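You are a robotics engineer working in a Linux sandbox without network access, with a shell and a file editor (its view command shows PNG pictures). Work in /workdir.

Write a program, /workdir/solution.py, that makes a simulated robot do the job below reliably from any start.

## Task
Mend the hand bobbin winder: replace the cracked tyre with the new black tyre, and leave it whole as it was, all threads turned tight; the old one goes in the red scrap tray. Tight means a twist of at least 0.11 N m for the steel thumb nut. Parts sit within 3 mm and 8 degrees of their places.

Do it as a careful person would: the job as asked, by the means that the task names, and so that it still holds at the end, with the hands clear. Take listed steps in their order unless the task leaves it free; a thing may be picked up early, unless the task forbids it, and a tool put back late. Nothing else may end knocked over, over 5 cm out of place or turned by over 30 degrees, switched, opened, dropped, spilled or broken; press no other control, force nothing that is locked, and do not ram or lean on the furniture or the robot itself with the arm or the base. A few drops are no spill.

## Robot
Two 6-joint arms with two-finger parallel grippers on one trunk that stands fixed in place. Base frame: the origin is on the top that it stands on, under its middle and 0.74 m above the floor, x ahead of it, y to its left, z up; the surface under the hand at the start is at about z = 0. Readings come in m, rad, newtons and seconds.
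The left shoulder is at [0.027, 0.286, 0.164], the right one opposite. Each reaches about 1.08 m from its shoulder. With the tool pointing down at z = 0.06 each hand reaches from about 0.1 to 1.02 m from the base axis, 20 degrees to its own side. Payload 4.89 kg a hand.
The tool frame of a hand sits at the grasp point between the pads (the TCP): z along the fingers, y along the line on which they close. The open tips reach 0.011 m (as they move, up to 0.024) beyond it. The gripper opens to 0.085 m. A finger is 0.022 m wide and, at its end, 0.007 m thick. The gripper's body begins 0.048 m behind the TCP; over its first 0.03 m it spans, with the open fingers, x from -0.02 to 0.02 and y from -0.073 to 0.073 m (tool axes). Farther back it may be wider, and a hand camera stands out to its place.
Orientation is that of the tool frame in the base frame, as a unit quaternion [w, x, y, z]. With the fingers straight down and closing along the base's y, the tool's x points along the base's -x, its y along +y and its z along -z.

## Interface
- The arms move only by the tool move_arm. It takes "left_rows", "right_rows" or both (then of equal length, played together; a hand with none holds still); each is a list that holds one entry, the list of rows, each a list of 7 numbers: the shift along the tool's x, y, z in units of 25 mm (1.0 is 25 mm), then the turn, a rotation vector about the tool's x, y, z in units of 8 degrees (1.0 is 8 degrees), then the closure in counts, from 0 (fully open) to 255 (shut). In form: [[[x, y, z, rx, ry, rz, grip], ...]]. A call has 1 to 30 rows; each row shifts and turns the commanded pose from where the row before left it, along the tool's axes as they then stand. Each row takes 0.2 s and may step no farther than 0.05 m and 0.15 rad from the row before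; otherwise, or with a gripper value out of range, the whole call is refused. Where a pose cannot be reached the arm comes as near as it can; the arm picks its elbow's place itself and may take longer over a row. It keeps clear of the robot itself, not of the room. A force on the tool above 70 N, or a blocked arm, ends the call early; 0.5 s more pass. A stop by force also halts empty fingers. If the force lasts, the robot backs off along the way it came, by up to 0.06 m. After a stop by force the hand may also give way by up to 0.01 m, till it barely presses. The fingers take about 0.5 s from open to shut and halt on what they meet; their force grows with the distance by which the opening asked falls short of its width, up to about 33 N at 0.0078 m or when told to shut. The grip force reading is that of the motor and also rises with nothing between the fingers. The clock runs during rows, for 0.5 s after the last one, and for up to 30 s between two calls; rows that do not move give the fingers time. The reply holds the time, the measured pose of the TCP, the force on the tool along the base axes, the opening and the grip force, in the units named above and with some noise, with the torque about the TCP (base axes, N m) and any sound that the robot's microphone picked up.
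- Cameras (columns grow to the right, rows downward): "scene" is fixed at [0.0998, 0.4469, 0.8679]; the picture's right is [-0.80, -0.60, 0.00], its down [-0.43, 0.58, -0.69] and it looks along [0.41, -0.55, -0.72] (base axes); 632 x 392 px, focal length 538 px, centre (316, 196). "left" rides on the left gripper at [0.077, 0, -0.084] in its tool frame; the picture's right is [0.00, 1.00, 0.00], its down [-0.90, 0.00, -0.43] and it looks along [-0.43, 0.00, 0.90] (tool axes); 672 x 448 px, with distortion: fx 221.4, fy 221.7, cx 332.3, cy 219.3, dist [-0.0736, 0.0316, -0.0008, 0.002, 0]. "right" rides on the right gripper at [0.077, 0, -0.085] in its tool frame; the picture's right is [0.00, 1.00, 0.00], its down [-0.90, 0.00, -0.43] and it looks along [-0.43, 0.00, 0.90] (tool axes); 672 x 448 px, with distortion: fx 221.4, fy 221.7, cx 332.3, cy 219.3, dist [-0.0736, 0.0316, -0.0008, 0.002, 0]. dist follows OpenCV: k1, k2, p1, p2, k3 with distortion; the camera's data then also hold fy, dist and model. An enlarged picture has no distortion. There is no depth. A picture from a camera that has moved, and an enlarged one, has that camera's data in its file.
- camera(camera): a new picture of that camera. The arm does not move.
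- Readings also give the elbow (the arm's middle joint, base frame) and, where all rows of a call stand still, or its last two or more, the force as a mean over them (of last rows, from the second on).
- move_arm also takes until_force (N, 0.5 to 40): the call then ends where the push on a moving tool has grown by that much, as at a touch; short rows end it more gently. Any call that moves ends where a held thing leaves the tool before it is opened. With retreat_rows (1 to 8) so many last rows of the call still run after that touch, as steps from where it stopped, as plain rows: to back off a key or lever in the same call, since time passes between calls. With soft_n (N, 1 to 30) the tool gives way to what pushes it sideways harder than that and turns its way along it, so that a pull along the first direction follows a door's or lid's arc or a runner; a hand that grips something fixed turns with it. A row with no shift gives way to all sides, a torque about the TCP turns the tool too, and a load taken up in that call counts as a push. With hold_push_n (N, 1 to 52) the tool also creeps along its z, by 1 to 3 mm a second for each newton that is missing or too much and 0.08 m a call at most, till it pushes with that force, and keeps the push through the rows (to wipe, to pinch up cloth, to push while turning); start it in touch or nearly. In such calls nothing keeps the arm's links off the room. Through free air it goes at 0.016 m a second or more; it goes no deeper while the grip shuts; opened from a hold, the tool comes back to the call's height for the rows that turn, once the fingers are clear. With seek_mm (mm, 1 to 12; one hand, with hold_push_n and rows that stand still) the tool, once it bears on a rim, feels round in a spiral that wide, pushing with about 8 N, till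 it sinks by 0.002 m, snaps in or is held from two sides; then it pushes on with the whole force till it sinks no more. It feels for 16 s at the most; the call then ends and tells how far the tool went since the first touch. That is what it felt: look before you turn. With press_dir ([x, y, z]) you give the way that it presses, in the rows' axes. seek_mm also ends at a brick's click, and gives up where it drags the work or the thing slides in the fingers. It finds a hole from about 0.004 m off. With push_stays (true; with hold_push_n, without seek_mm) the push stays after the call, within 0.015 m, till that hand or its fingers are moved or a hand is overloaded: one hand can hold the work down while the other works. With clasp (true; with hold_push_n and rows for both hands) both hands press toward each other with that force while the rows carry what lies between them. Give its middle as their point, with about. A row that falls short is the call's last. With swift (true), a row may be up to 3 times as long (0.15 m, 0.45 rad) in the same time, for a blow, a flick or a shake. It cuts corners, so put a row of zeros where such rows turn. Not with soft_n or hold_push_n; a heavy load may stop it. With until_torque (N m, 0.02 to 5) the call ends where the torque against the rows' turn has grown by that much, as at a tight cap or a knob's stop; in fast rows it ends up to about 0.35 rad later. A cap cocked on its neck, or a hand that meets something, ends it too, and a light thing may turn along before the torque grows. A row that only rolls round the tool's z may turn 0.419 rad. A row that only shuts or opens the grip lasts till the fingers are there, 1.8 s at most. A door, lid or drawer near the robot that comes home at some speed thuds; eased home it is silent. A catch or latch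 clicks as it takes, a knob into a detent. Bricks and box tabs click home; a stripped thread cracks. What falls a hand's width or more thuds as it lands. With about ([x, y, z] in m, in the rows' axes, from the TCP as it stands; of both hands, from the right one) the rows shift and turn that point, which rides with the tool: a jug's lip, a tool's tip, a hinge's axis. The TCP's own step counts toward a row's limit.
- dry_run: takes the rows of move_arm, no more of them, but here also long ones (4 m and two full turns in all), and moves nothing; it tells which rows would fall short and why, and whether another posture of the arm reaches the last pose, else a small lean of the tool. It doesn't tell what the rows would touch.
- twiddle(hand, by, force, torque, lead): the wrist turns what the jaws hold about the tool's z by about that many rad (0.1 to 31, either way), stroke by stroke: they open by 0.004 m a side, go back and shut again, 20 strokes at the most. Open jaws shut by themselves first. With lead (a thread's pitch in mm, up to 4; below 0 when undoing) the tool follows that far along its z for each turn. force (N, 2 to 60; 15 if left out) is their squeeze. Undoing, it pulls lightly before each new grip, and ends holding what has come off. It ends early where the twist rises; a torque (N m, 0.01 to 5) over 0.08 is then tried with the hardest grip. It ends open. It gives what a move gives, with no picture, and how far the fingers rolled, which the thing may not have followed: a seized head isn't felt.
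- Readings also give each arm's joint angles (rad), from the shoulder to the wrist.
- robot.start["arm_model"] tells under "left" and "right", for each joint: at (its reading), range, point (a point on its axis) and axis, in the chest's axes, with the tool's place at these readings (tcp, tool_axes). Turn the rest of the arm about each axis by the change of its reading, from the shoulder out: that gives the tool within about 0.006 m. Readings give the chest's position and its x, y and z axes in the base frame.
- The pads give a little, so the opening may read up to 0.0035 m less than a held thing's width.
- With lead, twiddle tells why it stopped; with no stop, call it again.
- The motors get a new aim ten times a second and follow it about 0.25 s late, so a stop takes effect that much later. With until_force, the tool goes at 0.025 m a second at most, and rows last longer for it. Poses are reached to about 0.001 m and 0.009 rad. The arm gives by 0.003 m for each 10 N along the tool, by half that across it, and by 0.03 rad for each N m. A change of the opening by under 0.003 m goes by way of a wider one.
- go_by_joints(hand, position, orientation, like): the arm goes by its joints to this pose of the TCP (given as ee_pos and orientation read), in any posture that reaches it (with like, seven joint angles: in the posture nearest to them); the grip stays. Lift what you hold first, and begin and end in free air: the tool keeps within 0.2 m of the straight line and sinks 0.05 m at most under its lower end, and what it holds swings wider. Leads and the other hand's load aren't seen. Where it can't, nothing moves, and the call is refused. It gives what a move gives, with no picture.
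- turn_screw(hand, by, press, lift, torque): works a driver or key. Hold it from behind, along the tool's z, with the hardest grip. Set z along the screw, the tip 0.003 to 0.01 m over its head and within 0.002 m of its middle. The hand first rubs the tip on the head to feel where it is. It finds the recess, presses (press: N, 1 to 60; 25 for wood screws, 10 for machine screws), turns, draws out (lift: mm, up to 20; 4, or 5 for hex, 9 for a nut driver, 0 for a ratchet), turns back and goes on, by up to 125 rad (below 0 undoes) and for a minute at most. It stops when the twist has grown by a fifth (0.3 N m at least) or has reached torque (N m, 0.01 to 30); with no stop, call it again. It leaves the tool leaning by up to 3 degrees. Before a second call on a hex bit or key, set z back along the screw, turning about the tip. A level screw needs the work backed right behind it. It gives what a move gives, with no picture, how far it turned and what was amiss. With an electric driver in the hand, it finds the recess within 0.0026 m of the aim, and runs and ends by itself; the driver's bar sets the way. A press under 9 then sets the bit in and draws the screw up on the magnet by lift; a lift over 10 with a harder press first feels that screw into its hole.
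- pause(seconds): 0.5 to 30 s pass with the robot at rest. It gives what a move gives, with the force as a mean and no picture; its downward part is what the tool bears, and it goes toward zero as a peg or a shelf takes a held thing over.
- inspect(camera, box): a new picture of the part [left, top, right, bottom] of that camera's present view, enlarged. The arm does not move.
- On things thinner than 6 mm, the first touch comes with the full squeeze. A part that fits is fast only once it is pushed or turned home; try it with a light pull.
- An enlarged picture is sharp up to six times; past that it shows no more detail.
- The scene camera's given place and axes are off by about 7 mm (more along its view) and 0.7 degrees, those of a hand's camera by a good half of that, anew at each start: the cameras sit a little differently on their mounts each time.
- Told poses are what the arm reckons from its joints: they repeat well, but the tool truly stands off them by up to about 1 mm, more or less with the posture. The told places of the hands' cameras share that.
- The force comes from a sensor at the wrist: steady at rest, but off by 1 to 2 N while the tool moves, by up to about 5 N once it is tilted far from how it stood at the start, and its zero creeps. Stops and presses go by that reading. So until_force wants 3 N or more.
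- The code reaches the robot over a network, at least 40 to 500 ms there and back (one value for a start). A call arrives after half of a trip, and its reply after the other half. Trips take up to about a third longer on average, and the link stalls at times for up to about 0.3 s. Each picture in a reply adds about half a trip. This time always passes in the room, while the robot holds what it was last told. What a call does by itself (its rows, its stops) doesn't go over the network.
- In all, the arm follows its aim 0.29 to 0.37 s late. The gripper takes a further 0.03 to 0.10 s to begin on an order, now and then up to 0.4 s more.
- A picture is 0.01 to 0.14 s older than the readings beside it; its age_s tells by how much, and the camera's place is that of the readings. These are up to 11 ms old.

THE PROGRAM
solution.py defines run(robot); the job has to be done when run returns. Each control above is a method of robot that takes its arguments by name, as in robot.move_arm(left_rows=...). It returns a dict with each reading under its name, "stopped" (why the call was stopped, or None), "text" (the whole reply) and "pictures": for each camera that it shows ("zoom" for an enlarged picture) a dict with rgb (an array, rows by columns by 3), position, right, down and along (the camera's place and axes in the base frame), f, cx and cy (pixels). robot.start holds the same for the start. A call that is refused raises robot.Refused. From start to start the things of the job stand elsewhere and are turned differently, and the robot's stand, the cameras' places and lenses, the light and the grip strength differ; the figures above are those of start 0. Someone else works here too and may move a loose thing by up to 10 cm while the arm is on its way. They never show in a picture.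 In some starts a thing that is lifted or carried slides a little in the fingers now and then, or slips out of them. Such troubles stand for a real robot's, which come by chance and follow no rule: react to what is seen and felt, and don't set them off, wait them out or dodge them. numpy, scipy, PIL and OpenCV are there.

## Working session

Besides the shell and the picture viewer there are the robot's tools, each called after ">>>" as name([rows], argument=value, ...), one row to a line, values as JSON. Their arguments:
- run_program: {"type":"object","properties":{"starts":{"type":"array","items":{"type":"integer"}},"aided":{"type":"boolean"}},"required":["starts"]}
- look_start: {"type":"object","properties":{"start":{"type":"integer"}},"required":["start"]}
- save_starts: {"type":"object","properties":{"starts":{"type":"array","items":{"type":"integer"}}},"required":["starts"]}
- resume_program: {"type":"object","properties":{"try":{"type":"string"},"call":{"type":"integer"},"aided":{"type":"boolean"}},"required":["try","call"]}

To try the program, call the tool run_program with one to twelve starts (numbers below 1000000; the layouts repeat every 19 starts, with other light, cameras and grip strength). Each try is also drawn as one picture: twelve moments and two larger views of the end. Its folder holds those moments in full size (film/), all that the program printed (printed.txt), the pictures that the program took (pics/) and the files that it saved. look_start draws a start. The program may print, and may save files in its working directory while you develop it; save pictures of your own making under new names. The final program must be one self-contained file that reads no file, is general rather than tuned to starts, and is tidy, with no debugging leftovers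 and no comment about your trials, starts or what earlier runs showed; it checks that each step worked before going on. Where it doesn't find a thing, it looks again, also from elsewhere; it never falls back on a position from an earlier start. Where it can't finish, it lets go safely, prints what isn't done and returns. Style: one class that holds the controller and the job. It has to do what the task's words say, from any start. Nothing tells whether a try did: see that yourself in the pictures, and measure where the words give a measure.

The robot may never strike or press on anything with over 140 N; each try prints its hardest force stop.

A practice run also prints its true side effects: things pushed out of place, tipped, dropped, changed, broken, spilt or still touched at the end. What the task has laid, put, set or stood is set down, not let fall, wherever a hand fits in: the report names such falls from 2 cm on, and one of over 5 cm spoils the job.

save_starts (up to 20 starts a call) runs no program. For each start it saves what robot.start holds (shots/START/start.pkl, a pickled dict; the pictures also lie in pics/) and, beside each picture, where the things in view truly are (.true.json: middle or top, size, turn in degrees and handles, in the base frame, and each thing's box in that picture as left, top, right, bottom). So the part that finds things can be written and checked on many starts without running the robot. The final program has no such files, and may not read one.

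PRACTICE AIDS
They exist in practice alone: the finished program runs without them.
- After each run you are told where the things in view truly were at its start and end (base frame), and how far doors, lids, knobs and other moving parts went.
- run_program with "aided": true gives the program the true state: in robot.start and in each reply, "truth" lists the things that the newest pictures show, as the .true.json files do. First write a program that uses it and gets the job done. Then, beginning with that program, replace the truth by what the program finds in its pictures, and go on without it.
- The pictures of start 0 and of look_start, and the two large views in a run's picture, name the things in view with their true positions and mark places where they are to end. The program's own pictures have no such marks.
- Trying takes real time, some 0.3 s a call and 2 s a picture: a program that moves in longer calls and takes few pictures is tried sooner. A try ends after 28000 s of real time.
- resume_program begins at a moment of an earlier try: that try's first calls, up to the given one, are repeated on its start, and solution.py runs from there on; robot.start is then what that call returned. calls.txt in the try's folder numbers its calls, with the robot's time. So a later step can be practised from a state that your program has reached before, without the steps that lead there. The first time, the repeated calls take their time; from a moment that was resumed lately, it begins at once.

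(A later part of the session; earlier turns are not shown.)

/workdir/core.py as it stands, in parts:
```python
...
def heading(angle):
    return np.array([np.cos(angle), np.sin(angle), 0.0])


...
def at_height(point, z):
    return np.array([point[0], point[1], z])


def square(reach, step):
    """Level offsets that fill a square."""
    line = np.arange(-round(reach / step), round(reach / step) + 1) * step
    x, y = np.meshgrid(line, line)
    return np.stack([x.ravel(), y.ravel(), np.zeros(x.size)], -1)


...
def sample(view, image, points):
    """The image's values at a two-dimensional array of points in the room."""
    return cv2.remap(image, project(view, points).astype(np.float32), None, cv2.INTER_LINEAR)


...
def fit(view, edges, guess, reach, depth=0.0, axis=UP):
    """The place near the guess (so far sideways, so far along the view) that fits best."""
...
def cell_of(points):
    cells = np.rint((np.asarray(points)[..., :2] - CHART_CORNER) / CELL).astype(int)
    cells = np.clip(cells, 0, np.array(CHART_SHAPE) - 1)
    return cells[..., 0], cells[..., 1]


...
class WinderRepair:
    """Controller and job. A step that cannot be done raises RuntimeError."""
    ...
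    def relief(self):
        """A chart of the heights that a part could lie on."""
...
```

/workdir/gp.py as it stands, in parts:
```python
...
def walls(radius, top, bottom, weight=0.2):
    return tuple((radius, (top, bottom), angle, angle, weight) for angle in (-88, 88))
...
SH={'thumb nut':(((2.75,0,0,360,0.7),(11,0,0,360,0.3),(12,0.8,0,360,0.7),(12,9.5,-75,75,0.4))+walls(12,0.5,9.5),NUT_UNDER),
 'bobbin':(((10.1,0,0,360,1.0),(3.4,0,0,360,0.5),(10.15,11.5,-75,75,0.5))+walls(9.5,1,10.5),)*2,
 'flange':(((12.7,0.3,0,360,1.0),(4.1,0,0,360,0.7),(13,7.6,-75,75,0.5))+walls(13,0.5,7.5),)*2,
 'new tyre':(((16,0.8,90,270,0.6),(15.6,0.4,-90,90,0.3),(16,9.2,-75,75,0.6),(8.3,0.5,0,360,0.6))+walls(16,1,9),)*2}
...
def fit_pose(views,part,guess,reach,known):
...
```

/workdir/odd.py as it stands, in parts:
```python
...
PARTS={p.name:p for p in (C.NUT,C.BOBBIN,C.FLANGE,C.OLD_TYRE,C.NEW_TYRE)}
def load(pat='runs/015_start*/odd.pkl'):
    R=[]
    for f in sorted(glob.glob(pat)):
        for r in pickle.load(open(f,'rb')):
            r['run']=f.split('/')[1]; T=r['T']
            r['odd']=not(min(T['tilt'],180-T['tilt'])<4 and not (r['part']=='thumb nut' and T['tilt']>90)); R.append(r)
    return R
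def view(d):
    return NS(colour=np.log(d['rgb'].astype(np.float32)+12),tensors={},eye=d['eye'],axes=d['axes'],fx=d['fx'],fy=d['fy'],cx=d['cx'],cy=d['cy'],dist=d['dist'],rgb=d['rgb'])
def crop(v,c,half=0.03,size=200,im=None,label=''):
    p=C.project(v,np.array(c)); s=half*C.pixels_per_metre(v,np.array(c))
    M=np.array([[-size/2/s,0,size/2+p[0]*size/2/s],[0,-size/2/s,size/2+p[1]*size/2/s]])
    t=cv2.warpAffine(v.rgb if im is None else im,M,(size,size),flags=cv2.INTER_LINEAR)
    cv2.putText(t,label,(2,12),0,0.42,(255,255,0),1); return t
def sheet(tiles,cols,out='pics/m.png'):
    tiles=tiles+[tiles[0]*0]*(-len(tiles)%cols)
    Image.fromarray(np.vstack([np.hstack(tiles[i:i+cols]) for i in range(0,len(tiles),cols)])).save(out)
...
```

```bash
cd /workdir && cat devtail.py && cat gp.py && cat exp12.py && cat odd.py && cat t14.py
```

```text
# ======== development only ========
import time as _time, pickle as _pickle, traceback as _tb
np.set_printoptions(precision=4, suppress=True, linewidth=200)
def _fmt(x):
    if isinstance(x, (float, np.floating)): return f"{x:.3f}"
    if isinstance(x, np.ndarray): return str(np.round(x, 4 if np.abs(x).max() < 0.9 else 2).tolist())
    if isinstance(x, (list, tuple)): return "[" + " ".join(_fmt(v) for v in x) + "]"
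    return str(x)
class _Spy:
    def __init__(s, robot):
        s._r = robot; s.start = robot.start; s.Refused = robot.Refused; s.f = open("log.txt", "w", buffering=1); s.n = 0; s.t = 0; s.job = None; s.states = {}
    def __getattr__(s, name):
        def call(**kw):
            s.n += 1
            if name in ("inspect", "camera") and s.job is not None:
                s.states[s.n] = {k: v for k, v in vars(s.job).items() if k not in ("robot", "lens", "overview", "reading", "places", "stack", "held")}
                s.states[s.n] = _pickle.loads(_pickle.dumps(s.states[s.n]))
                s.states[s.n].update(reading={k: v for k, v in s.job.reading.items() if k not in ("pictures", "truth", "arm_model")}, places={p.name: t for p, t in s.job.places.items()}, stack=[p.name for p in s.job.stack], held=s.job.held and s.job.held.name)
            r = getattr(s._r, name)(**kw)
            s.t = r.get("time_s", s.t)
            if r.get("pictures") and r.get("truth") is not None: s.truth = r["truth"]
            if "right_ee_pos" in r and name != "dry_run":
                rows = kw.get("right_rows")
                s.f.write(f"  #{s.n} {name} t={s.t} n={len(rows[0]) if rows else ''} p={r['right_ee_pos']} j7={r['right_joint angles'][6]} F={r['right_ft_force']} Tz={r['right_ft_torque'][2]} gap={r['right_finger_gap']}"
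                          + (f" STOP {r['stopped'].replace('the force on the tool changed by as much as was asked; the commanded pose now lies on the row','touch').split(chr(39)+'s line')[0]}" if r["stopped"] else "") + (f" rolled {r.get('fingers rolled')}" if name == "twiddle" else "") + "".join(f" {k}={v}" for k, v in r.items() if "sound" in k or "heard" in k) + "\n")
            elif name == "dry_run":
                s.f.write(f"  #{s.n} dry {r['text'][:100]!r}\n")
            else:
                s.f.write(f"  #{s.n} {name} " + " ".join(f"{t['name'].replace('steel thumb ','').replace('red scrap ','').replace('hand winder ','')}{t['centre']}/{t.get('tilt')}" for t in r.get("truth") or [] if any(k in t["name"] for k in ("nut", "tyre", "flange", "teal", "tray", "base"))) + "\n")
            return r
        return call
def run(robot):
    spy = _Spy(robot)
    WinderRepair.note = lambda self, *a: spy.f.write(f"{spy.t:.0f}s " + " ".join(_fmt(v) for v in a) + "\n")
    job = WinderRepair(spy); spy.job = job
    try:
        job.run()
    except Exception:
        print(_tb.format_exc()[-900:]); spy.f.write(_tb.format_exc())
    _pickle.dump(spy.states, open("states.pkl", "wb"))
import numpy as np,cv2,time
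import core as C
from core import *
def outline(edges, axis, to_eye):
    front = unit(to_eye - axis * (to_eye @ axis))
    side = np.cross(axis, front)
    points, tangents, weights = [], [], []
    for radius, depth, first, last, weight in edges:
        count = max(int((last - first) / 7.5), 6)
        share = (np.arange(count)[:, None] + 0.5) / count
        angle = np.radians(first + share * (last - first))
        depths = np.interp(share, (0, 1), np.broadcast_to(depth, 2))
        points.append((radius * (np.cos(angle) * front + np.sin(angle) * side) - depths * axis) * MM)
        tangents.append(np.gradient(points[-1], axis=0))
        weights.append(np.full(count, weight / count))
    tangents = np.vstack(tangents)
    return np.vstack(points), tangents / np.linalg.norm(tangents, axis=1)[:, None], np.concatenate(weights)
def support(view, edges, tops, blur=0.2 * MM, axis=UP):
    tops = np.atleast_2d(tops)
    middle = tops.mean(0)
    points, tangents, weights = outline(edges, axis, view.eye - middle)
    run = project(view, middle + points + tangents * 0.1 * MM) - project(view, middle + points)
    length = np.linalg.norm(run, axis=1)
    u, v = np.float32(run / length[:, None]).T
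    tensor = sample(view, edge_tensor(view, blur * pixels_per_metre(view, middle)), tops[:, None] + points)
    across = tensor[..., 0] * (v * v) - tensor[..., 1] * (2 * u * v) + tensor[..., 2] * (u * u)
    along = tensor[..., 0] + tensor[..., 2] - across
    weights = weights * length
    return (np.sqrt(np.maximum(across, 0)) - np.sqrt(np.maximum(along, 0))) @ (weights / weights.sum())
def walls(radius, top, bottom, weight=0.2):
    return tuple((radius, (top, bottom), angle, angle, weight) for angle in (-88, 88))
NUT_UNDER=((3.0,-3.5,0,360,0.7),(7,-4,0,360,0.5),(7,0,-80,80,0.3),(11.8,0.5,0,360,0.8),(12,9.5,-75,75,0.4))+walls(12,0.5,9.5)+walls(7,-4,0,0.08)
SH={'thumb nut':(((2.75,0,0,360,0.7),(11,0,0,360,0.3),(12,0.8,0,360,0.7),(12,9.5,-75,75,0.4))+walls(12,0.5,9.5),NUT_UNDER),
 'bobbin':(((10.1,0,0,360,1.0),(3.4,0,0,360,0.5),(10.15,11.5,-75,75,0.5))+walls(9.5,1,10.5),)*2,
 'flange':(((12.7,0.3,0,360,1.0),(4.1,0,0,360,0.7),(13,7.6,-75,75,0.5))+walls(13,0.5,7.5),)*2,
 'new tyre':(((16,0.8,90,270,0.6),(15.6,0.4,-90,90,0.3),(16,9.2,-75,75,0.6),(8.3,0.5,0,360,0.6))+walls(16,1,9),)*2}
SH['cracked tyre']=SH['new tyre']
def pose_support(views,part,middles,axis,blur):
    total=0
    for view in views:
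        up=axis@(view.eye-np.atleast_2d(middles).mean(0))>0
        face=axis if up else -axis
        total=total+support(view,SH[part.name][0 if up else 1],middles+face*(5*MM if part==NUT else part.height/2),blur,face)
    return total/len(views)
def directions(count):
    k=np.arange(count)+0.5; z=1-2*k/count; a=k*np.pi*(3-5**0.5)
    return np.stack([np.sqrt(1-z*z)*np.cos(a),np.sqrt(1-z*z)*np.sin(a),z],-1)
CUBE=np.stack(np.meshgrid(*[(-1,0,1)]*3),-1).reshape(-1,3)
def polish(views,part,middle,axis,stages):
    for step,blur in stages:
        for _ in range(4):
            a=unit(np.cross(axis,(0.3,0.5,0.1))); b=np.cross(axis,a); best=None
            for turn in (0*a,a,-a,b,-b):
                ax=unit(axis+turn*step/(7*MM)); ms=middle+CUBE*step
                s=pose_support(views,part,ms,ax,blur)
                if best is None or s.max()>best[0]: best=(s.max(),ms[s.argmax()],ax)
            same=np.allclose(best[1],middle) and np.allclose(best[2],axis)
            score,middle,axis=best
            if same: break
    return score,middle,axis
def fit_pose(views,part,guess,reach,known):
    axes=directions(200)
    if part!=NUT: axes=axes[axes[:,2]>0]
    found=[]
    for view in views[:2]:
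      for axis in axes:
        ms=guess+square(reach,1.5*MM)
        s=pose_support([view],part,ms,axis,0.8*MM)
        for _ in range(2):
            m=ms[s.argmax()]; s[np.linalg.norm(ms-m,axis=1)<8*MM]=-1
            ray=unit(view.eye-m); line=m+np.arange(-30,31,1.5)[:,None]*MM*ray
            t=pose_support(views,part,line,axis,0.8*MM); m=line[t.argmax()]
            if all(np.linalg.norm(m-k)>9*MM for k in known): found.append((t.max(),m,axis))
    found.sort(key=lambda f:-f[0])
    found=[polish(views,part,m,a,((MM,0.6*MM),(0.5*MM,0.4*MM))) for _,m,a in found[:12]]
    found=[f for f in found if all(np.linalg.norm(f[1]-k)>7*MM for k in known)]
    s,m,a=max(found,key=lambda f:f[0])
    res=[polish(views,part,m,sg*a,((0.5*MM,0.4*MM),(0.3*MM,0.25*MM))) for sg in ((1,-1) if part==NUT else (1,))]
    return max(res,key=lambda f:f[0])
NAMES={NUT:'steel thumb nut',BOBBIN:'teal bobbin',FLANGE:'brass flange',OLD_TYRE:'cracked tyre',NEW_TYRE:'black tyre'}
def run(robot):
    spy=_Spy(robot); WinderRepair.note = lambda self, *a: spy.f.write(f"{spy.t:.0f}s " + " ".join(_fmt(v) for v in a) + "\n")
    J=WinderRepair(spy); spy.job=J; DATA=[]
    rng=np.random.default_rng(int(robot.start['pictures']['right']['rgb'].sum())%100000)
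    def truth(part):
        return next((t for t in spy.truth if t['name']==NAMES[part]),None)
    def keep(view): 
        return dict(rgb=np.uint8(np.clip(np.exp(view.colour)-12+0.5,0,255)),eye=view.eye,axes=view.axes,fx=view.fx,fy=view.fy,cx=view.cx,cy=view.cy,dist=view.dist,tcp=J.tcp)
    def drop(part):
        target=J.tray.middle if part==OLD_TYRE else J.spindle+rng.uniform(0.09,0.13)*heading(J.facing+np.pi+rng.uniform(-1.1,0.6))
        t=rng.uniform(-0.05,1) if rng.random()<0.7 else rng.uniform(0,0.25)
        way=unit((target-J.spindle)*(1,1,0)); p=at_height(J.spindle+t*(target-J.spindle),J.spindle[2]+CARRY)
        v=rng.choice([0.0,0.01,0.025])*rng.choice([-1,1])
        J.travel(p-4*v*way,J.work_yaw())
        rows=J.rows(p+2*v*way,step=max(abs(v),1e-3)*1.01) if v else [[0]*6+[255] for _ in range(6)]
        for r in rows[-3:]: r[6]=120
        J.play(rows); J.closure['right']=120; J.held=None
        spy.pause(seconds=2)
        J.look(); T=truth(part)
        if T is None:
            J.travel(at_height((0.35,J.spindle[1]),0.36),0.0,0.12); J.look(); T=truth(part)
        return p-J.spindle,v,T
    try:
        J.clear_the_way(); J.survey(); J.calibrate(); J.find(NEW_TYRE)
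        for part in (NUT,BOBBIN,FLANGE,OLD_TYRE,NEW_TYRE):
            for k in range(7):
                if not (J.fetch(part) or J.fetch(part)): print(part.name,'not fetched'); break
                off,v,T=drop(part)
                if T is None: print(part.name,'LOST'); break
                c=np.array(T['centre']); rel=c-at_height(J.spindle,0)
                flat=min(T['tilt'],180-T['tilt'])<4 and not (part==NUT and T['tilt']>90)
                onsp=np.linalg.norm(rel[:2])<0.008
                J.note('DROP',part.name,off[:2],v,rel,T['tilt'],T['foot_top_z'],'flat' if flat else 'ODD', 'onspindle' if onsp else '')
                if not flat or c[2]>0.02:
                    rec=dict(part=part.name,T=T,all=spy.truth,views=[],wide=[],state={k:v for k,v in vars(J).items() if k in ('spindle','facing','board','tray','white','mount')},stack=[p.name for p in J.stack],places={p.name:t for p,t in J.places.items()})
                    J.open_to(0.045)
                    mid=J.wrist_middle(c)
                    for yaw in (mid-0.8,mid+0.8,mid+2.4):
                        if J.in_reach(at_height(c,J.spindle[2]+CARRY),yaw,0.0):
                            J.travel(at_height(c,J.spindle[2]+CARRY),yaw); rec['views'].append(keep(J.zoom(c,0.05)))
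                    J.open_to(0.085)
                    J.travel(at_height((max(J.board.middle[0]+0.05,0.33),J.board.middle[1]),0.34),0.0,0.12)
                    rec['wide'].append(keep(J.zoom(c+rng.uniform(-0.07,0.07,3)*(1,1,0),0.17)))
                    DATA.append(rec); _pickle.dump(DATA,open('odd.pkl','wb'))
                if not flat:
                    if onsp: raise RuntimeError('cocked')
                    J.places[part]=c; break
                if not onsp: J.places[part]=c+part.height/2*UP
                if c[2]>0.02 and not onsp and np.linalg.norm((c-J.wheel)[:2])<0.05: break
                if onsp and part==NUT: continue
            else:
                pass
            if part in J.stack or J.held: J.lay_aside(part)
            elif part not in J.places:
                J.lay_aside(part)
    except Exception:
        print(_tb.format_exc()[-300:]); spy.f.write(_tb.format_exc())
import pickle,glob,numpy as np,cv2
from types import SimpleNamespace as NS
from PIL import Image
import core as C
PARTS={p.name:p for p in (C.NUT,C.BOBBIN,C.FLANGE,C.OLD_TYRE,C.NEW_TYRE)}
def load(pat='runs/015_start*/odd.pkl'):
    R=[]
    for f in sorted(glob.glob(pat)):
        for r in pickle.load(open(f,'rb')):
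            r['run']=f.split('/')[1]; T=r['T']
            r['odd']=not(min(T['tilt'],180-T['tilt'])<4 and not (r['part']=='thumb nut' and T['tilt']>90)); R.append(r)
    return R
def view(d):
    return NS(colour=np.log(d['rgb'].astype(np.float32)+12),tensors={},eye=d['eye'],axes=d['axes'],fx=d['fx'],fy=d['fy'],cx=d['cx'],cy=d['cy'],dist=d['dist'],rgb=d['rgb'])
def crop(v,c,half=0.03,size=200,im=None,label=''):
    p=C.project(v,np.array(c)); s=half*C.pixels_per_metre(v,np.array(c))
    M=np.array([[-size/2/s,0,size/2+p[0]*size/2/s],[0,-size/2/s,size/2+p[1]*size/2/s]])
    t=cv2.warpAffine(v.rgb if im is None else im,M,(size,size),flags=cv2.INTER_LINEAR)
    cv2.putText(t,label,(2,12),0,0.42,(255,255,0),1); return t
def sheet(tiles,cols,out='pics/m.png'):
    tiles=tiles+[tiles[0]*0]*(-len(tiles)%cols)
    Image.fromarray(np.vstack([np.hstack(tiles[i:i+cols]) for i in range(0,len(tiles),cols)])).save(out)
if __name__=='__main__':
    import sys
    R=load(); tiles=[]
    for i,r in enumerate(R):
        if r['odd'] and any(k in r['part'] for k in sys.argv[1:]):
            vs=[view(d) for d in r['views']]
            t=[crop(v,r['T']['centre'],label=f"{i} t{r['T']['tilt']}") for v in vs][:3]
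            tiles+=t+[t[0]*0]*(3-len(t)) if t else []
    sheet(tiles,6); print(len(R))
from odd import *
import gp
from multiprocessing import Pool
cv2.setNumThreads(1)
R=load()
def fp(i):
    r=R[i]; vs=[view(d) for d in r['views']]
    if len(vs)<2: return None
    c=np.array(r['T']['centre']); out=[]
    known=[np.array(t['centre']) for t in r['all'] if any(k in t['name'] for k in ('nut','tyre','flange','teal'))]
    part=(C.NUT,C.BOBBIN,C.FLANGE,C.NEW_TYRE)[(i//2)%4]
    s,m,a=gp.fit_pose(vs,part,c+(0,0,0.005),0.035,known)
    return part.name,round(float(s),2),np.round((m-r['state']['spindle'])*1000).tolist(),int(np.degrees(np.arccos(a[2])))
if __name__=='__main__':
    out=[o for o in Pool(2).map(fp,range(0,80,2),1) if o]
    for n in ('thumb nut','bobbin','flange','new tyre'):
        print(n,sorted([o[1:] for o in out if o[0]==n],reverse=True)[:5])
    res={}
    for i,r in enumerate(R):
        part=PARTS[r['part']]; c=np.array(r['T']['centre']); st=r['state']
        J=C.WinderRepair.__new__(C.WinderRepair); vars(J).update(st); J.places={}
        rel=J.relief(); sc=[]
        for d in r['views']:
            v=view(d); found=[]
            for level in np.unique(rel[C.cell_of(c+C.square(0.02,0.005))]):
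                top,score=C.fit(v,part.edges,C.at_height(c,level+part.height),0.02)
                if np.abs(rel[C.cell_of(top+C.square(0.004,0.004))]-level).min()<0.001: found.append(score)
            sc.append(round(float(max(found,default=0)),2))
        res.setdefault((r['part'],r['odd']),[]).append((r['T']['tilt'],sc) if r['odd'] else sc)
    for k in sorted(res): print(k,res[k])
```

```bash
cd /workdir && cat t12.py && cat > t15.py <<'E'
from odd import *
R=load()
for i,r in enumerate(R):
    if r['odd']:
        st=r['state']; c=np.array(r['T']['centre']); f=st['facing']
        d=c-st['spindle']; a=C.heading(f); b=C.heading(f+np.pi/2)
        print(i,r['run'][4:],r['part'],'tilt',r['T']['tilt'],'along/side/z over board',np.round([d@a*1000,d@b*1000,(c[2]-0.009)*1000]),len(r['views']),r['stack'][-1:] )
print(R[0]['T'])
E
python3 t15.py
```

```text
import sys,time
from odd import *
import gp
from multiprocessing import Pool
cv2.setNumThreads(1)
R=load()
def one(i):
    r=R[i]; part=PARTS[r['part']]; vs=[view(d) for d in r['views']]
    if len(vs)<2: return None
    rng=np.random.default_rng(i); c=np.array(r['T']['centre'])
    guess=c+rng.uniform(-1,1,3)*(0.015,0.015,0.012)
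    known=[np.array(t['centre']) for t in r['all'] if any(k in t['name'] for k in ('nut','tyre','flange','teal')) and t['name']!=r['T']['name']]
    t0=time.time(); s,m,a=gp.fit_pose(vs,part,guess,0.03,known)
    if part==C.NUT: m=m-0.002*a
    tilt=np.degrees(np.arccos(a[2])); T=r['T']['tilt']
    if part!=C.NUT: tilt=min(tilt,180-tilt); T=min(T,180-T)
    return i,r['part'],len(vs),s,(m-c)*1000,tilt,T,time.time()-t0,m,a
if __name__=='__main__':
    idx=[i for i,r in enumerate(R) if 'nut' in r['part']]
    out=[o for o in Pool(2).map(one,idx,1) if o]
    pickle.dump(out,open('t12.pkl','wb'))
    for i,n,k,s,e,tilt,T,dt,m,a in sorted(out,key=lambda o:o[1]):
        bad=np.linalg.norm(e)>2.5 or abs(tilt-T)>10
        print(f"{i:2d} {n:12s} {k} s={s:.2f} err={np.round(e,1)} tilt {tilt:.0f}/{T} {dt:.0f}s", 'BAD' if bad else '')
1 start0 thumb nut tilt 180 along/side/z over board [-40.  86.   7.] 3 ['bobbin']
2 start0 bobbin tilt 90 along/side/z over board [-91.  79.   9.] 3 ['flange']
4 start0 cracked tyre tilt 16 along/side/z over board [28. -2. 51.] 3 []
5 start0 new tyre tilt 109 along/side/z over board [-5. -3. 61.] 3 []
6 start1 thumb nut tilt 42 along/side/z over board [-70. -10.  10.] 3 ['bobbin']
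8 start1 bobbin tilt 90 along/side/z over board [-117.    8.    9.] 3 ['flange']
16 start1 new tyre tilt 163 along/side/z over board [-37.  14.  27.] 3 []
17 start11 thumb nut tilt 90 along/side/z over board [-32.  -4.  30.] 3 ['bobbin']
18 start11 bobbin tilt 90 along/side/z over board [ -2. -25.  27.] 3 ['flange']
25 start12 thumb nut tilt 41 along/side/z over board [-18.  17.  28.] 3 ['bobbin']
27 start12 bobbin tilt 90 along/side/z over board [ 35. -99.   9.] 3 ['flange']
32 start2 thumb nut tilt 39 along/side/z over board [15. 11. 48.] 3 ['bobbin']
35 start2 bobbin tilt 90 along/side/z over board [-73. 263.   0.] 1 ['flange']
40 start2 cracked tyre tilt 37 along/side/z over board [24. -5. 51.] 3 []
42 start2 new tyre tilt 153 along/side/z over board [-38. -11.  30.] 3 []
44 start3 thumb nut tilt 180 along/side/z over board [-15. -81.   7.] 3 ['bobbin']
48 start3 bobbin tilt 90 along/side/z over board [ 54. -25.  43.] 3 ['flange']
51 start3 flange tilt 58 along/side/z over board [-67. -18.  13.] 3 ['cracked tyre']
52 start3 new tyre tilt 16 along/side/z over board [47. 11. 43.] 3 []
54 start4 thumb nut tilt 90 along/side/z over board [-22.  16.  30.] 3 ['bobbin']
55 start4 bobbin tilt 90 along/side/z over board [-246.  -85.    9.] 3 ['flange']
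57 start4 flange tilt 166 along/side/z over board [31.  0. 41.] 3 ['cracked tyre']
58 start4 cracked tyre tilt 167 along/side/z over board [ 79. -34.  42.] 3 []
59 start4 new tyre tilt 133 along/side/z over board [-63.  58.  15.] 3 []
61 start5 thumb nut tilt 180 along/side/z over board [-43. -30.  25.] 3 ['bobbin']
62 start5 bobbin tilt 90 along/side/z over board [ 8. 39. 27.] 3 ['flange']
63 start5 flange tilt 13 along/side/z over board [31.  1. 41.] 3 ['cracked tyre']
65 start5 cracked tyre tilt 167 along/side/z over board [33. -4. 50.] 3 []
66 start5 new tyre tilt 28 along/side/z over board [-3. -1. 37.] 3 []
68 start6 thumb nut tilt 180 along/side/z over board [-28. -20.  25.] 3 ['bobbin']
69 start6 bobbin tilt 90 along/side/z over board [-73.  29.   9.] 3 ['flange']
72 start6 flange tilt 12 along/side/z over board [34.  8. 41.] 3 ['cracked tyre']
73 start6 cracked tyre tilt 21 along/side/z over board [24. -6. 48.] 3 []
74 start6 new tyre tilt 45 along/side/z over board [-1.  1. 50.] 3 []
75 start8 thumb nut tilt 90 along/side/z over board [-23.   2.  30.] 3 ['bobbin']
76 start8 bobbin tilt 90 along/side/z over board [-32.  37.  27.] 3 ['flange']
77 start8 flange tilt 170 along/side/z over board [ 20. -14.  42.] 3 ['cracked tyre']
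78 start8 cracked tyre tilt 54 along/side/z over board [16. -0. 54.] 3 []
79 start8 new tyre tilt 92 along/side/z over board [ 10. 270.   7.] 1 []
{'name': 'steel thumb nut', 'centre': [0.364, -0.079, 0.034], 'size': [0.024, 0.024, 0.014], 'yaw': -100.0, 'tilt': 0, 'foot_top_z': [0.027, 0.041]}
```

```bash
cd /workdir && cat > t16.py <<'E'
from odd import *
R=load()
tiles=[]
for i in (4,5,17,25,32,40,51,58,59,62,66,78):
    r=R[i]; v=view(r['views'][0]); tiles.append(crop(v,r['T']['centre'],half=0.06,size=330,label=f"{i} {r['part']} t{r['T']['tilt']}"))
sheet(tiles,4)
E
python3 t16.py
```

```text
(no output)
```

View /workdir/pics/m.png

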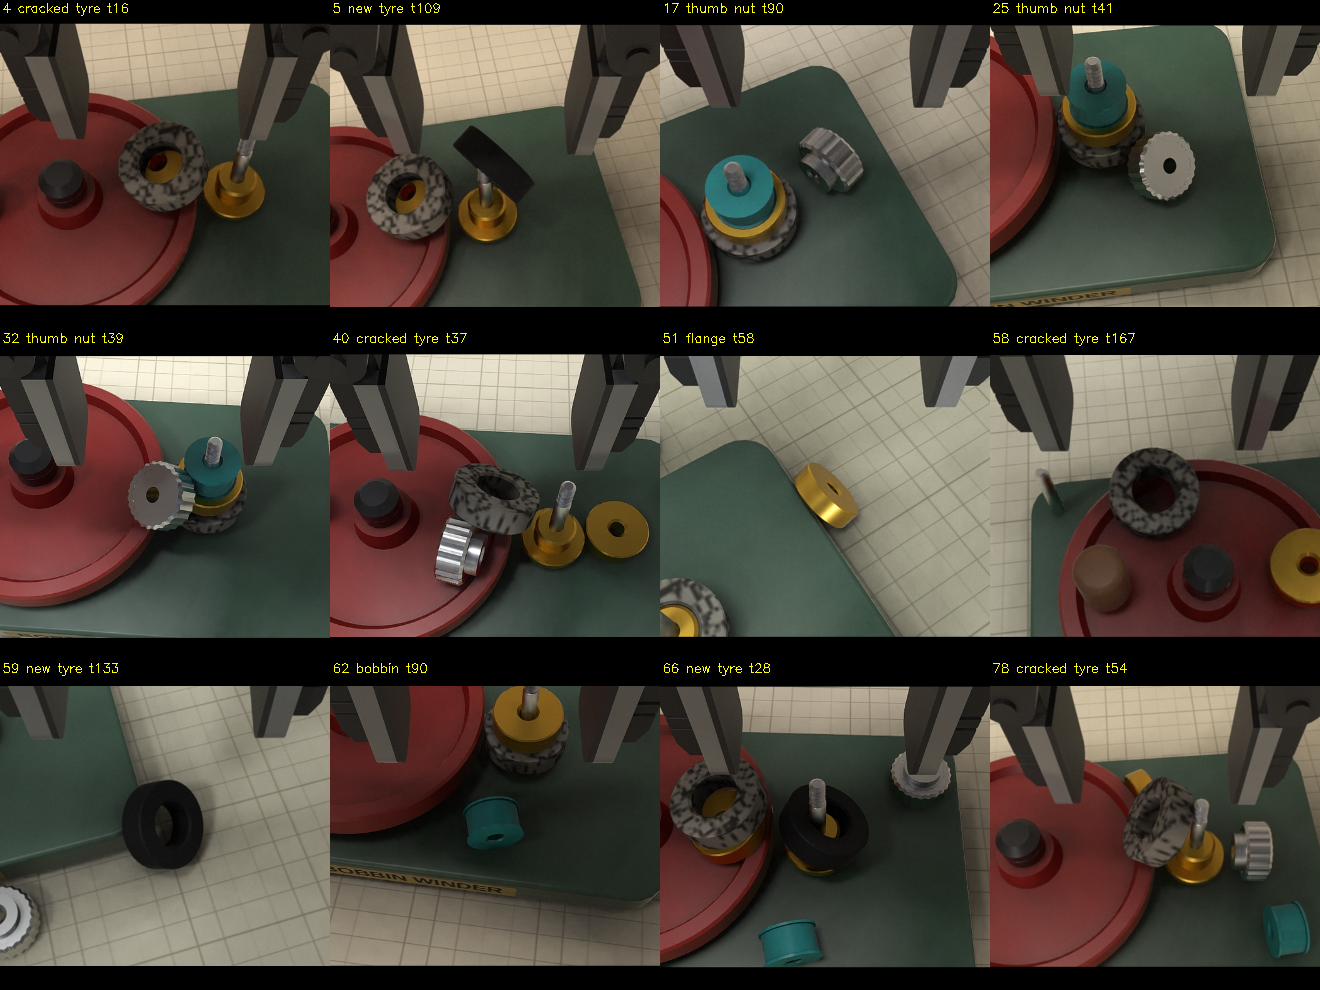

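```bash
cd /workdir && cat > t17.py <<'E'
import sys,time
from odd import *
import gp
from multiprocessing import Pool
cv2.setNumThreads(1)
R=load()
for p in (C.NUT,C.BOBBIN,C.FLANGE,C.OLD_TYRE,C.NEW_TYRE):
    t=10 if p==C.NUT else p.height*1000
    e=p.edges+gp.walls(p.width*500,0.5,t-0.5)
    gp.SH[p.name]=(e,gp.NUT_UNDER if p==C.NUT else e)
def one(i):
    r=R[i]; part=PARTS[r['part']]; vs=[view(d) for d in r['views']]
    if len(vs)<2: return None
    rng=np.random.default_rng(i); c=np.array(r['T']['centre'])
    guess=c+rng.uniform(-1,1,3)*(0.015,0.015,0.012)
    known=[np.array(t['centre']) for t in r['all'] if any(k in t['name'] for k in ('nut','tyre','flange','teal')) and t['name']!=r['T']['name']]
    t0=time.time(); s,m,a=gp.fit_pose(vs,part,guess,0.03,known)
    if part==C.NUT: m=m-0.002*a
    tilt=np.degrees(np.arccos(a[2])); T=r['T']['tilt']
    if part!=C.NUT: tilt=min(tilt,180-tilt); T=min(T,180-T)
    return i,r['part'],len(vs),s,(m-c)*1000,tilt,T,time.time()-t0,m,a
if __name__=='__main__':
    out=[o for o in Pool(2).map(one,range(len(R)),1) if o]
    pickle.dump(out,open('t17.pkl','wb'))
    for n in PARTS:
        print(n,' '.join(f"{i}:{s:.2f}/{T}"+(f"BAD({np.linalg.norm(e):.0f},{tilt:.0f})" if np.linalg.norm(e)>2.5 or abs(tilt-T)>10 else '') for i,m,k,s,e,tilt,T,dt,_,a in out if m==n))
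E
time python3 t17.py
```

```text
thumb nut 0:0.52/0 1:0.31/180 6:0.39/42 17:0.33/90BAD(3,106) 21:0.49/0 22:0.52/0 23:0.50/0 24:0.54/0 25:0.50/41 32:0.44/39 43:0.49/0 44:0.28/180BAD(3,3) 53:0.52/0 54:0.34/90 60:0.48/0 61:0.36/180BAD(2,10) 67:0.52/0 68:0.42/180 75:0.46/90
bobbin 2:0.47/90 7:0.48/0 8:0.46/90 18:0.37/90 26:0.47/0 27:0.43/90 33:0.50/0 34:0.58/0 45:0.45/0 46:0.56/0 47:0.55/0 48:0.47/90 55:0.48/90 62:0.40/90 69:0.43/90 76:0.47/90
flange 3:0.48/0 9:0.52/0 10:0.52/0 11:0.50/0 12:0.51/0 13:0.53/1 19:0.56/0 20:0.50/0 28:0.60/0 29:0.56/0 30:0.60/0 31:0.58/0 36:0.55/0 37:0.53/0 38:0.58/0 39:0.48/0 49:0.58/0 50:0.54/0 51:0.49/58 56:0.60/0 57:0.57/14 63:0.53/13 70:0.56/0 71:0.59/0 72:0.52/12 77:0.50/10
cracked tyre 4:0.44/16 14:0.36/0 40:0.37/37 58:0.46/13 64:0.39/0 65:0.41/13 73:0.47/21 78:0.35/54
new tyre 5:0.50/71 15:0.42/0 16:0.45/17 41:0.47/0 42:0.49/27 52:0.54/16 59:0.63/47 66:0.46/28 74:0.49/45
real	3m11.345s
user	5m48.920s
sys	0m30.647s
```

```bash
cd /workdir && cat > t18.py <<'E'
from odd import *
import gp
C.support=gp.support
R=load()
res={}
for i,r in enumerate(R):
    part=PARTS[r['part']]; c=np.array(r['T']['centre']); st=r['state']
    J=C.WinderRepair.__new__(C.WinderRepair); vars(J).update(st); J.places={}
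    rel=J.relief(); sc=[]
    for d in r['views']:
        v=view(d); found=[]
        for level in np.unique(rel[C.cell_of(c+C.square(0.02,0.005))]):
            top,score=C.fit(v,part.edges,C.at_height(c,level+part.height),0.02)
            if np.abs(rel[C.cell_of(top+C.square(0.004,0.004))]-level).min()<0.001: found.append(score)
        sc.append(round(float(max(found,default=0)),2))
    res.setdefault((r['part'],r['odd']),[]).append((r['T']['tilt'],max(sc)) if r['odd'] else min(sc))
for k in sorted(res): print(k,res[k])
print([ (t['name'],t['centre'],t['size'],t.get('tilt')) for t in R[0]['all']], R[0]['state']['board'], R[0]['state']['spindle'])
E
time python3 t18.py
```

```text
('bobbin', False) [0.56, 0.21, 0.59, 0.61, 0.19, 0.57, 0.58]
('bobbin', True) [(90, 0.15), (90, 0.15), (90, 0.18), (90, 0.15), (90, 0.13), (90, 0.18), (90, 0.14), (90, 0.14), (90, 0.15), (90, 0.19)]
('cracked tyre', False) [0.23, 0.43]
('cracked tyre', True) [(16, 0.28), (37, 0.29), (167, 0.44), (167, 0.32), (21, 0.26), (54, 0.22)]
('flange', False) [0.44, 0.62, 0.58, 0.59, 0.59, 0.58, 0.58, 0.35, 0.62, 0.54, 0.61, 0.59, 0.65, 0.62, 0.64, 0.55, 0.59, 0.56, 0.6, 0.57, 0.59]
('flange', True) [(58, 0.26), (166, 0.43), (13, 0.39), (12, 0.47), (170, 0.47)]
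('new tyre', False) [0.55, 0.61]
('new tyre', True) [(109, 0.25), (163, 0.38), (153, 0.4), (16, 0.42), (133, 0.35), (28, 0.24), (45, 0.26), (92, 0.15)]
('thumb nut', False) [0.53, 0.56, 0.57, 0.56, 0.55, 0.53, 0.52, 0.53, 0.55]
('thumb nut', True) [(180, 0.33), (42, 0.42), (90, 0.2), (41, 0.35), (39, 0.27), (180, 0.33), (90, 0.21), (180, 0.41), (180, 0.41), (90, 0.2)]Traceback (most recent call last):
  File "/workdir/t18.py", line 18, in <module>
    print([ (t['name'],t['centre'],t['size'],t.get('tilt')) for t in R[0]['all']], R[0]['state']['board'], R[0]['state']['spindle'])
                       ~^^^^^^^^^^
KeyError: 'centre'

real	0m24.803s
user	0m46.188s
sys	0m2.814s
```

```bash
cd /workdir && ls shots | head -30 && python3 - <<'E'
import pickle,glob,json,numpy as np,cv2
from odd import *
R=load()
for t in R[0]['all']: print(t)
print(R[0]['state']['board'], R[0]['state']['spindle'],R[0]['state']['facing'])
seen=set(); tiles=[]
for r in R:
    if r['run'] in seen: continue
    seen.add(r['run']); v=view(r['wide'][0]); st=r['state']
    w=st['spindle']+0.0663*C.heading(st['facing'])
    a=C.heading(st['facing']); b=C.heading(st['facing']+np.pi/2)
    g=np.stack(np.meshgrid(np.arange(-130,130)*0.0005,np.arange(-130,130)*0.0005),-1)
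    pts=w-0.007*C.UP+g[...,:1]*a-g[...,1:]*b
    t=C.sample(v,v.rgb,pts).copy(); cv2.putText(t,r['run'],(2,12),0,0.42,(255,255,0),1)
    cv2.drawMarker(t,(130,130),(0,255,0),markerSize=8); cv2.drawMarker(t,(130+70,130),(0,255,0),markerSize=8); tiles.append(t)
sheet(tiles,5)
E
```

```text
0
1
10
11
12
13
14
15
16
17
18
2
3
4
5
6
7
8
9
{'name': 'drive wheel', 'centre': [0.373, 0.029, 0.054], 'size': [0.1, 0.1, 0.038], 'yaw': -90.0, 'tilt': 0, 'foot_top_z': [0.035, 0.073]}
{'name': 'black tyre', 'centre': [0.356, -0.264, 0.014], 'size': [0.032, 0.031, 0.01], 'yaw': -54.0, 'tilt': 0, 'foot_top_z': [0.009, 0.019]}
{'name': 'brass flange', 'centre': [0.372, -0.037, 0.05], 'size': [0.026, 0.025, 0.008], 'yaw': -90.0, 'tilt': 0, 'foot_top_z': [0.046, 0.054]}
{'name': 'teal bobbin', 'centre': [0.372, -0.037, 0.059], 'size': [0.02, 0.02, 0.012], 'yaw': -90.0, 'tilt': 0, 'foot_top_z': [0.054, 0.065]}
{'name': 'axle cap', 'centre': [0.373, 0.029, 0.058], 'size': [0.016, 0.016, 0.013], 'yaw': -90.0, 'tilt': 0, 'foot_top_z': [0.052, 0.065]}
{'name': 'steel thumb nut', 'centre': [0.364, -0.079, 0.034], 'size': [0.024, 0.024, 0.014], 'yaw': -100.0, 'tilt': 0, 'foot_top_z': [0.027, 0.041]}
{'name': 'cracked tyre', 'centre': [0.372, -0.037, 0.04], 'size': [0.032, 0.031, 0.01], 'yaw': -90.0, 'tilt': 0, 'foot_top_z': [0.035, 0.045]}
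{'name': 'scrap', 'top': [0.393, 0.24, 0.013], 'size': [0.104, 0.084], 'yaw': -90.0}
{'name': 'hand winder base', 'centre': [0.373, -0.001, 0.043], 'size': [0.19, 0.115, 0.068], 'yaw': -90.0, 'tilt': 0, 'foot_top_z': [0.009, 0.077]}
{'name': 'cream project board', 'centre': [0.373, 0.0, 0.005], 'size': [0.72, 0.32, 0.009], 'yaw': -90.0, 'tilt': 0, 'foot_top_z': [0.0, 0.009]}
{'name': 'hand winder leaflet', 'centre': [0.641, 0.0, 0.133], 'size': [0.42, 0.193, 0.265], 'yaw': -90.0, 'tilt': 0, 'foot_top_z': [0.0, 0.265]}
{'name': 'red scrap tray', 'centre': [0.393, 0.24, 0.02], 'size': [0.11, 0.09, 0.022], 'yaw': -90.0, 'tilt': 0, 'foot_top_z': [0.009, 0.031]}
namespace(middle=array([ 0.37295485, -0.00510943,  0.        ]), size=array([0.71582499, 0.32125533]), angle=np.float64(1.5598077885348298), fill=np.float64(0.9852471731937259)) [ 0.3728215  -0.03575595  0.08039995] 1.564350890056598
```

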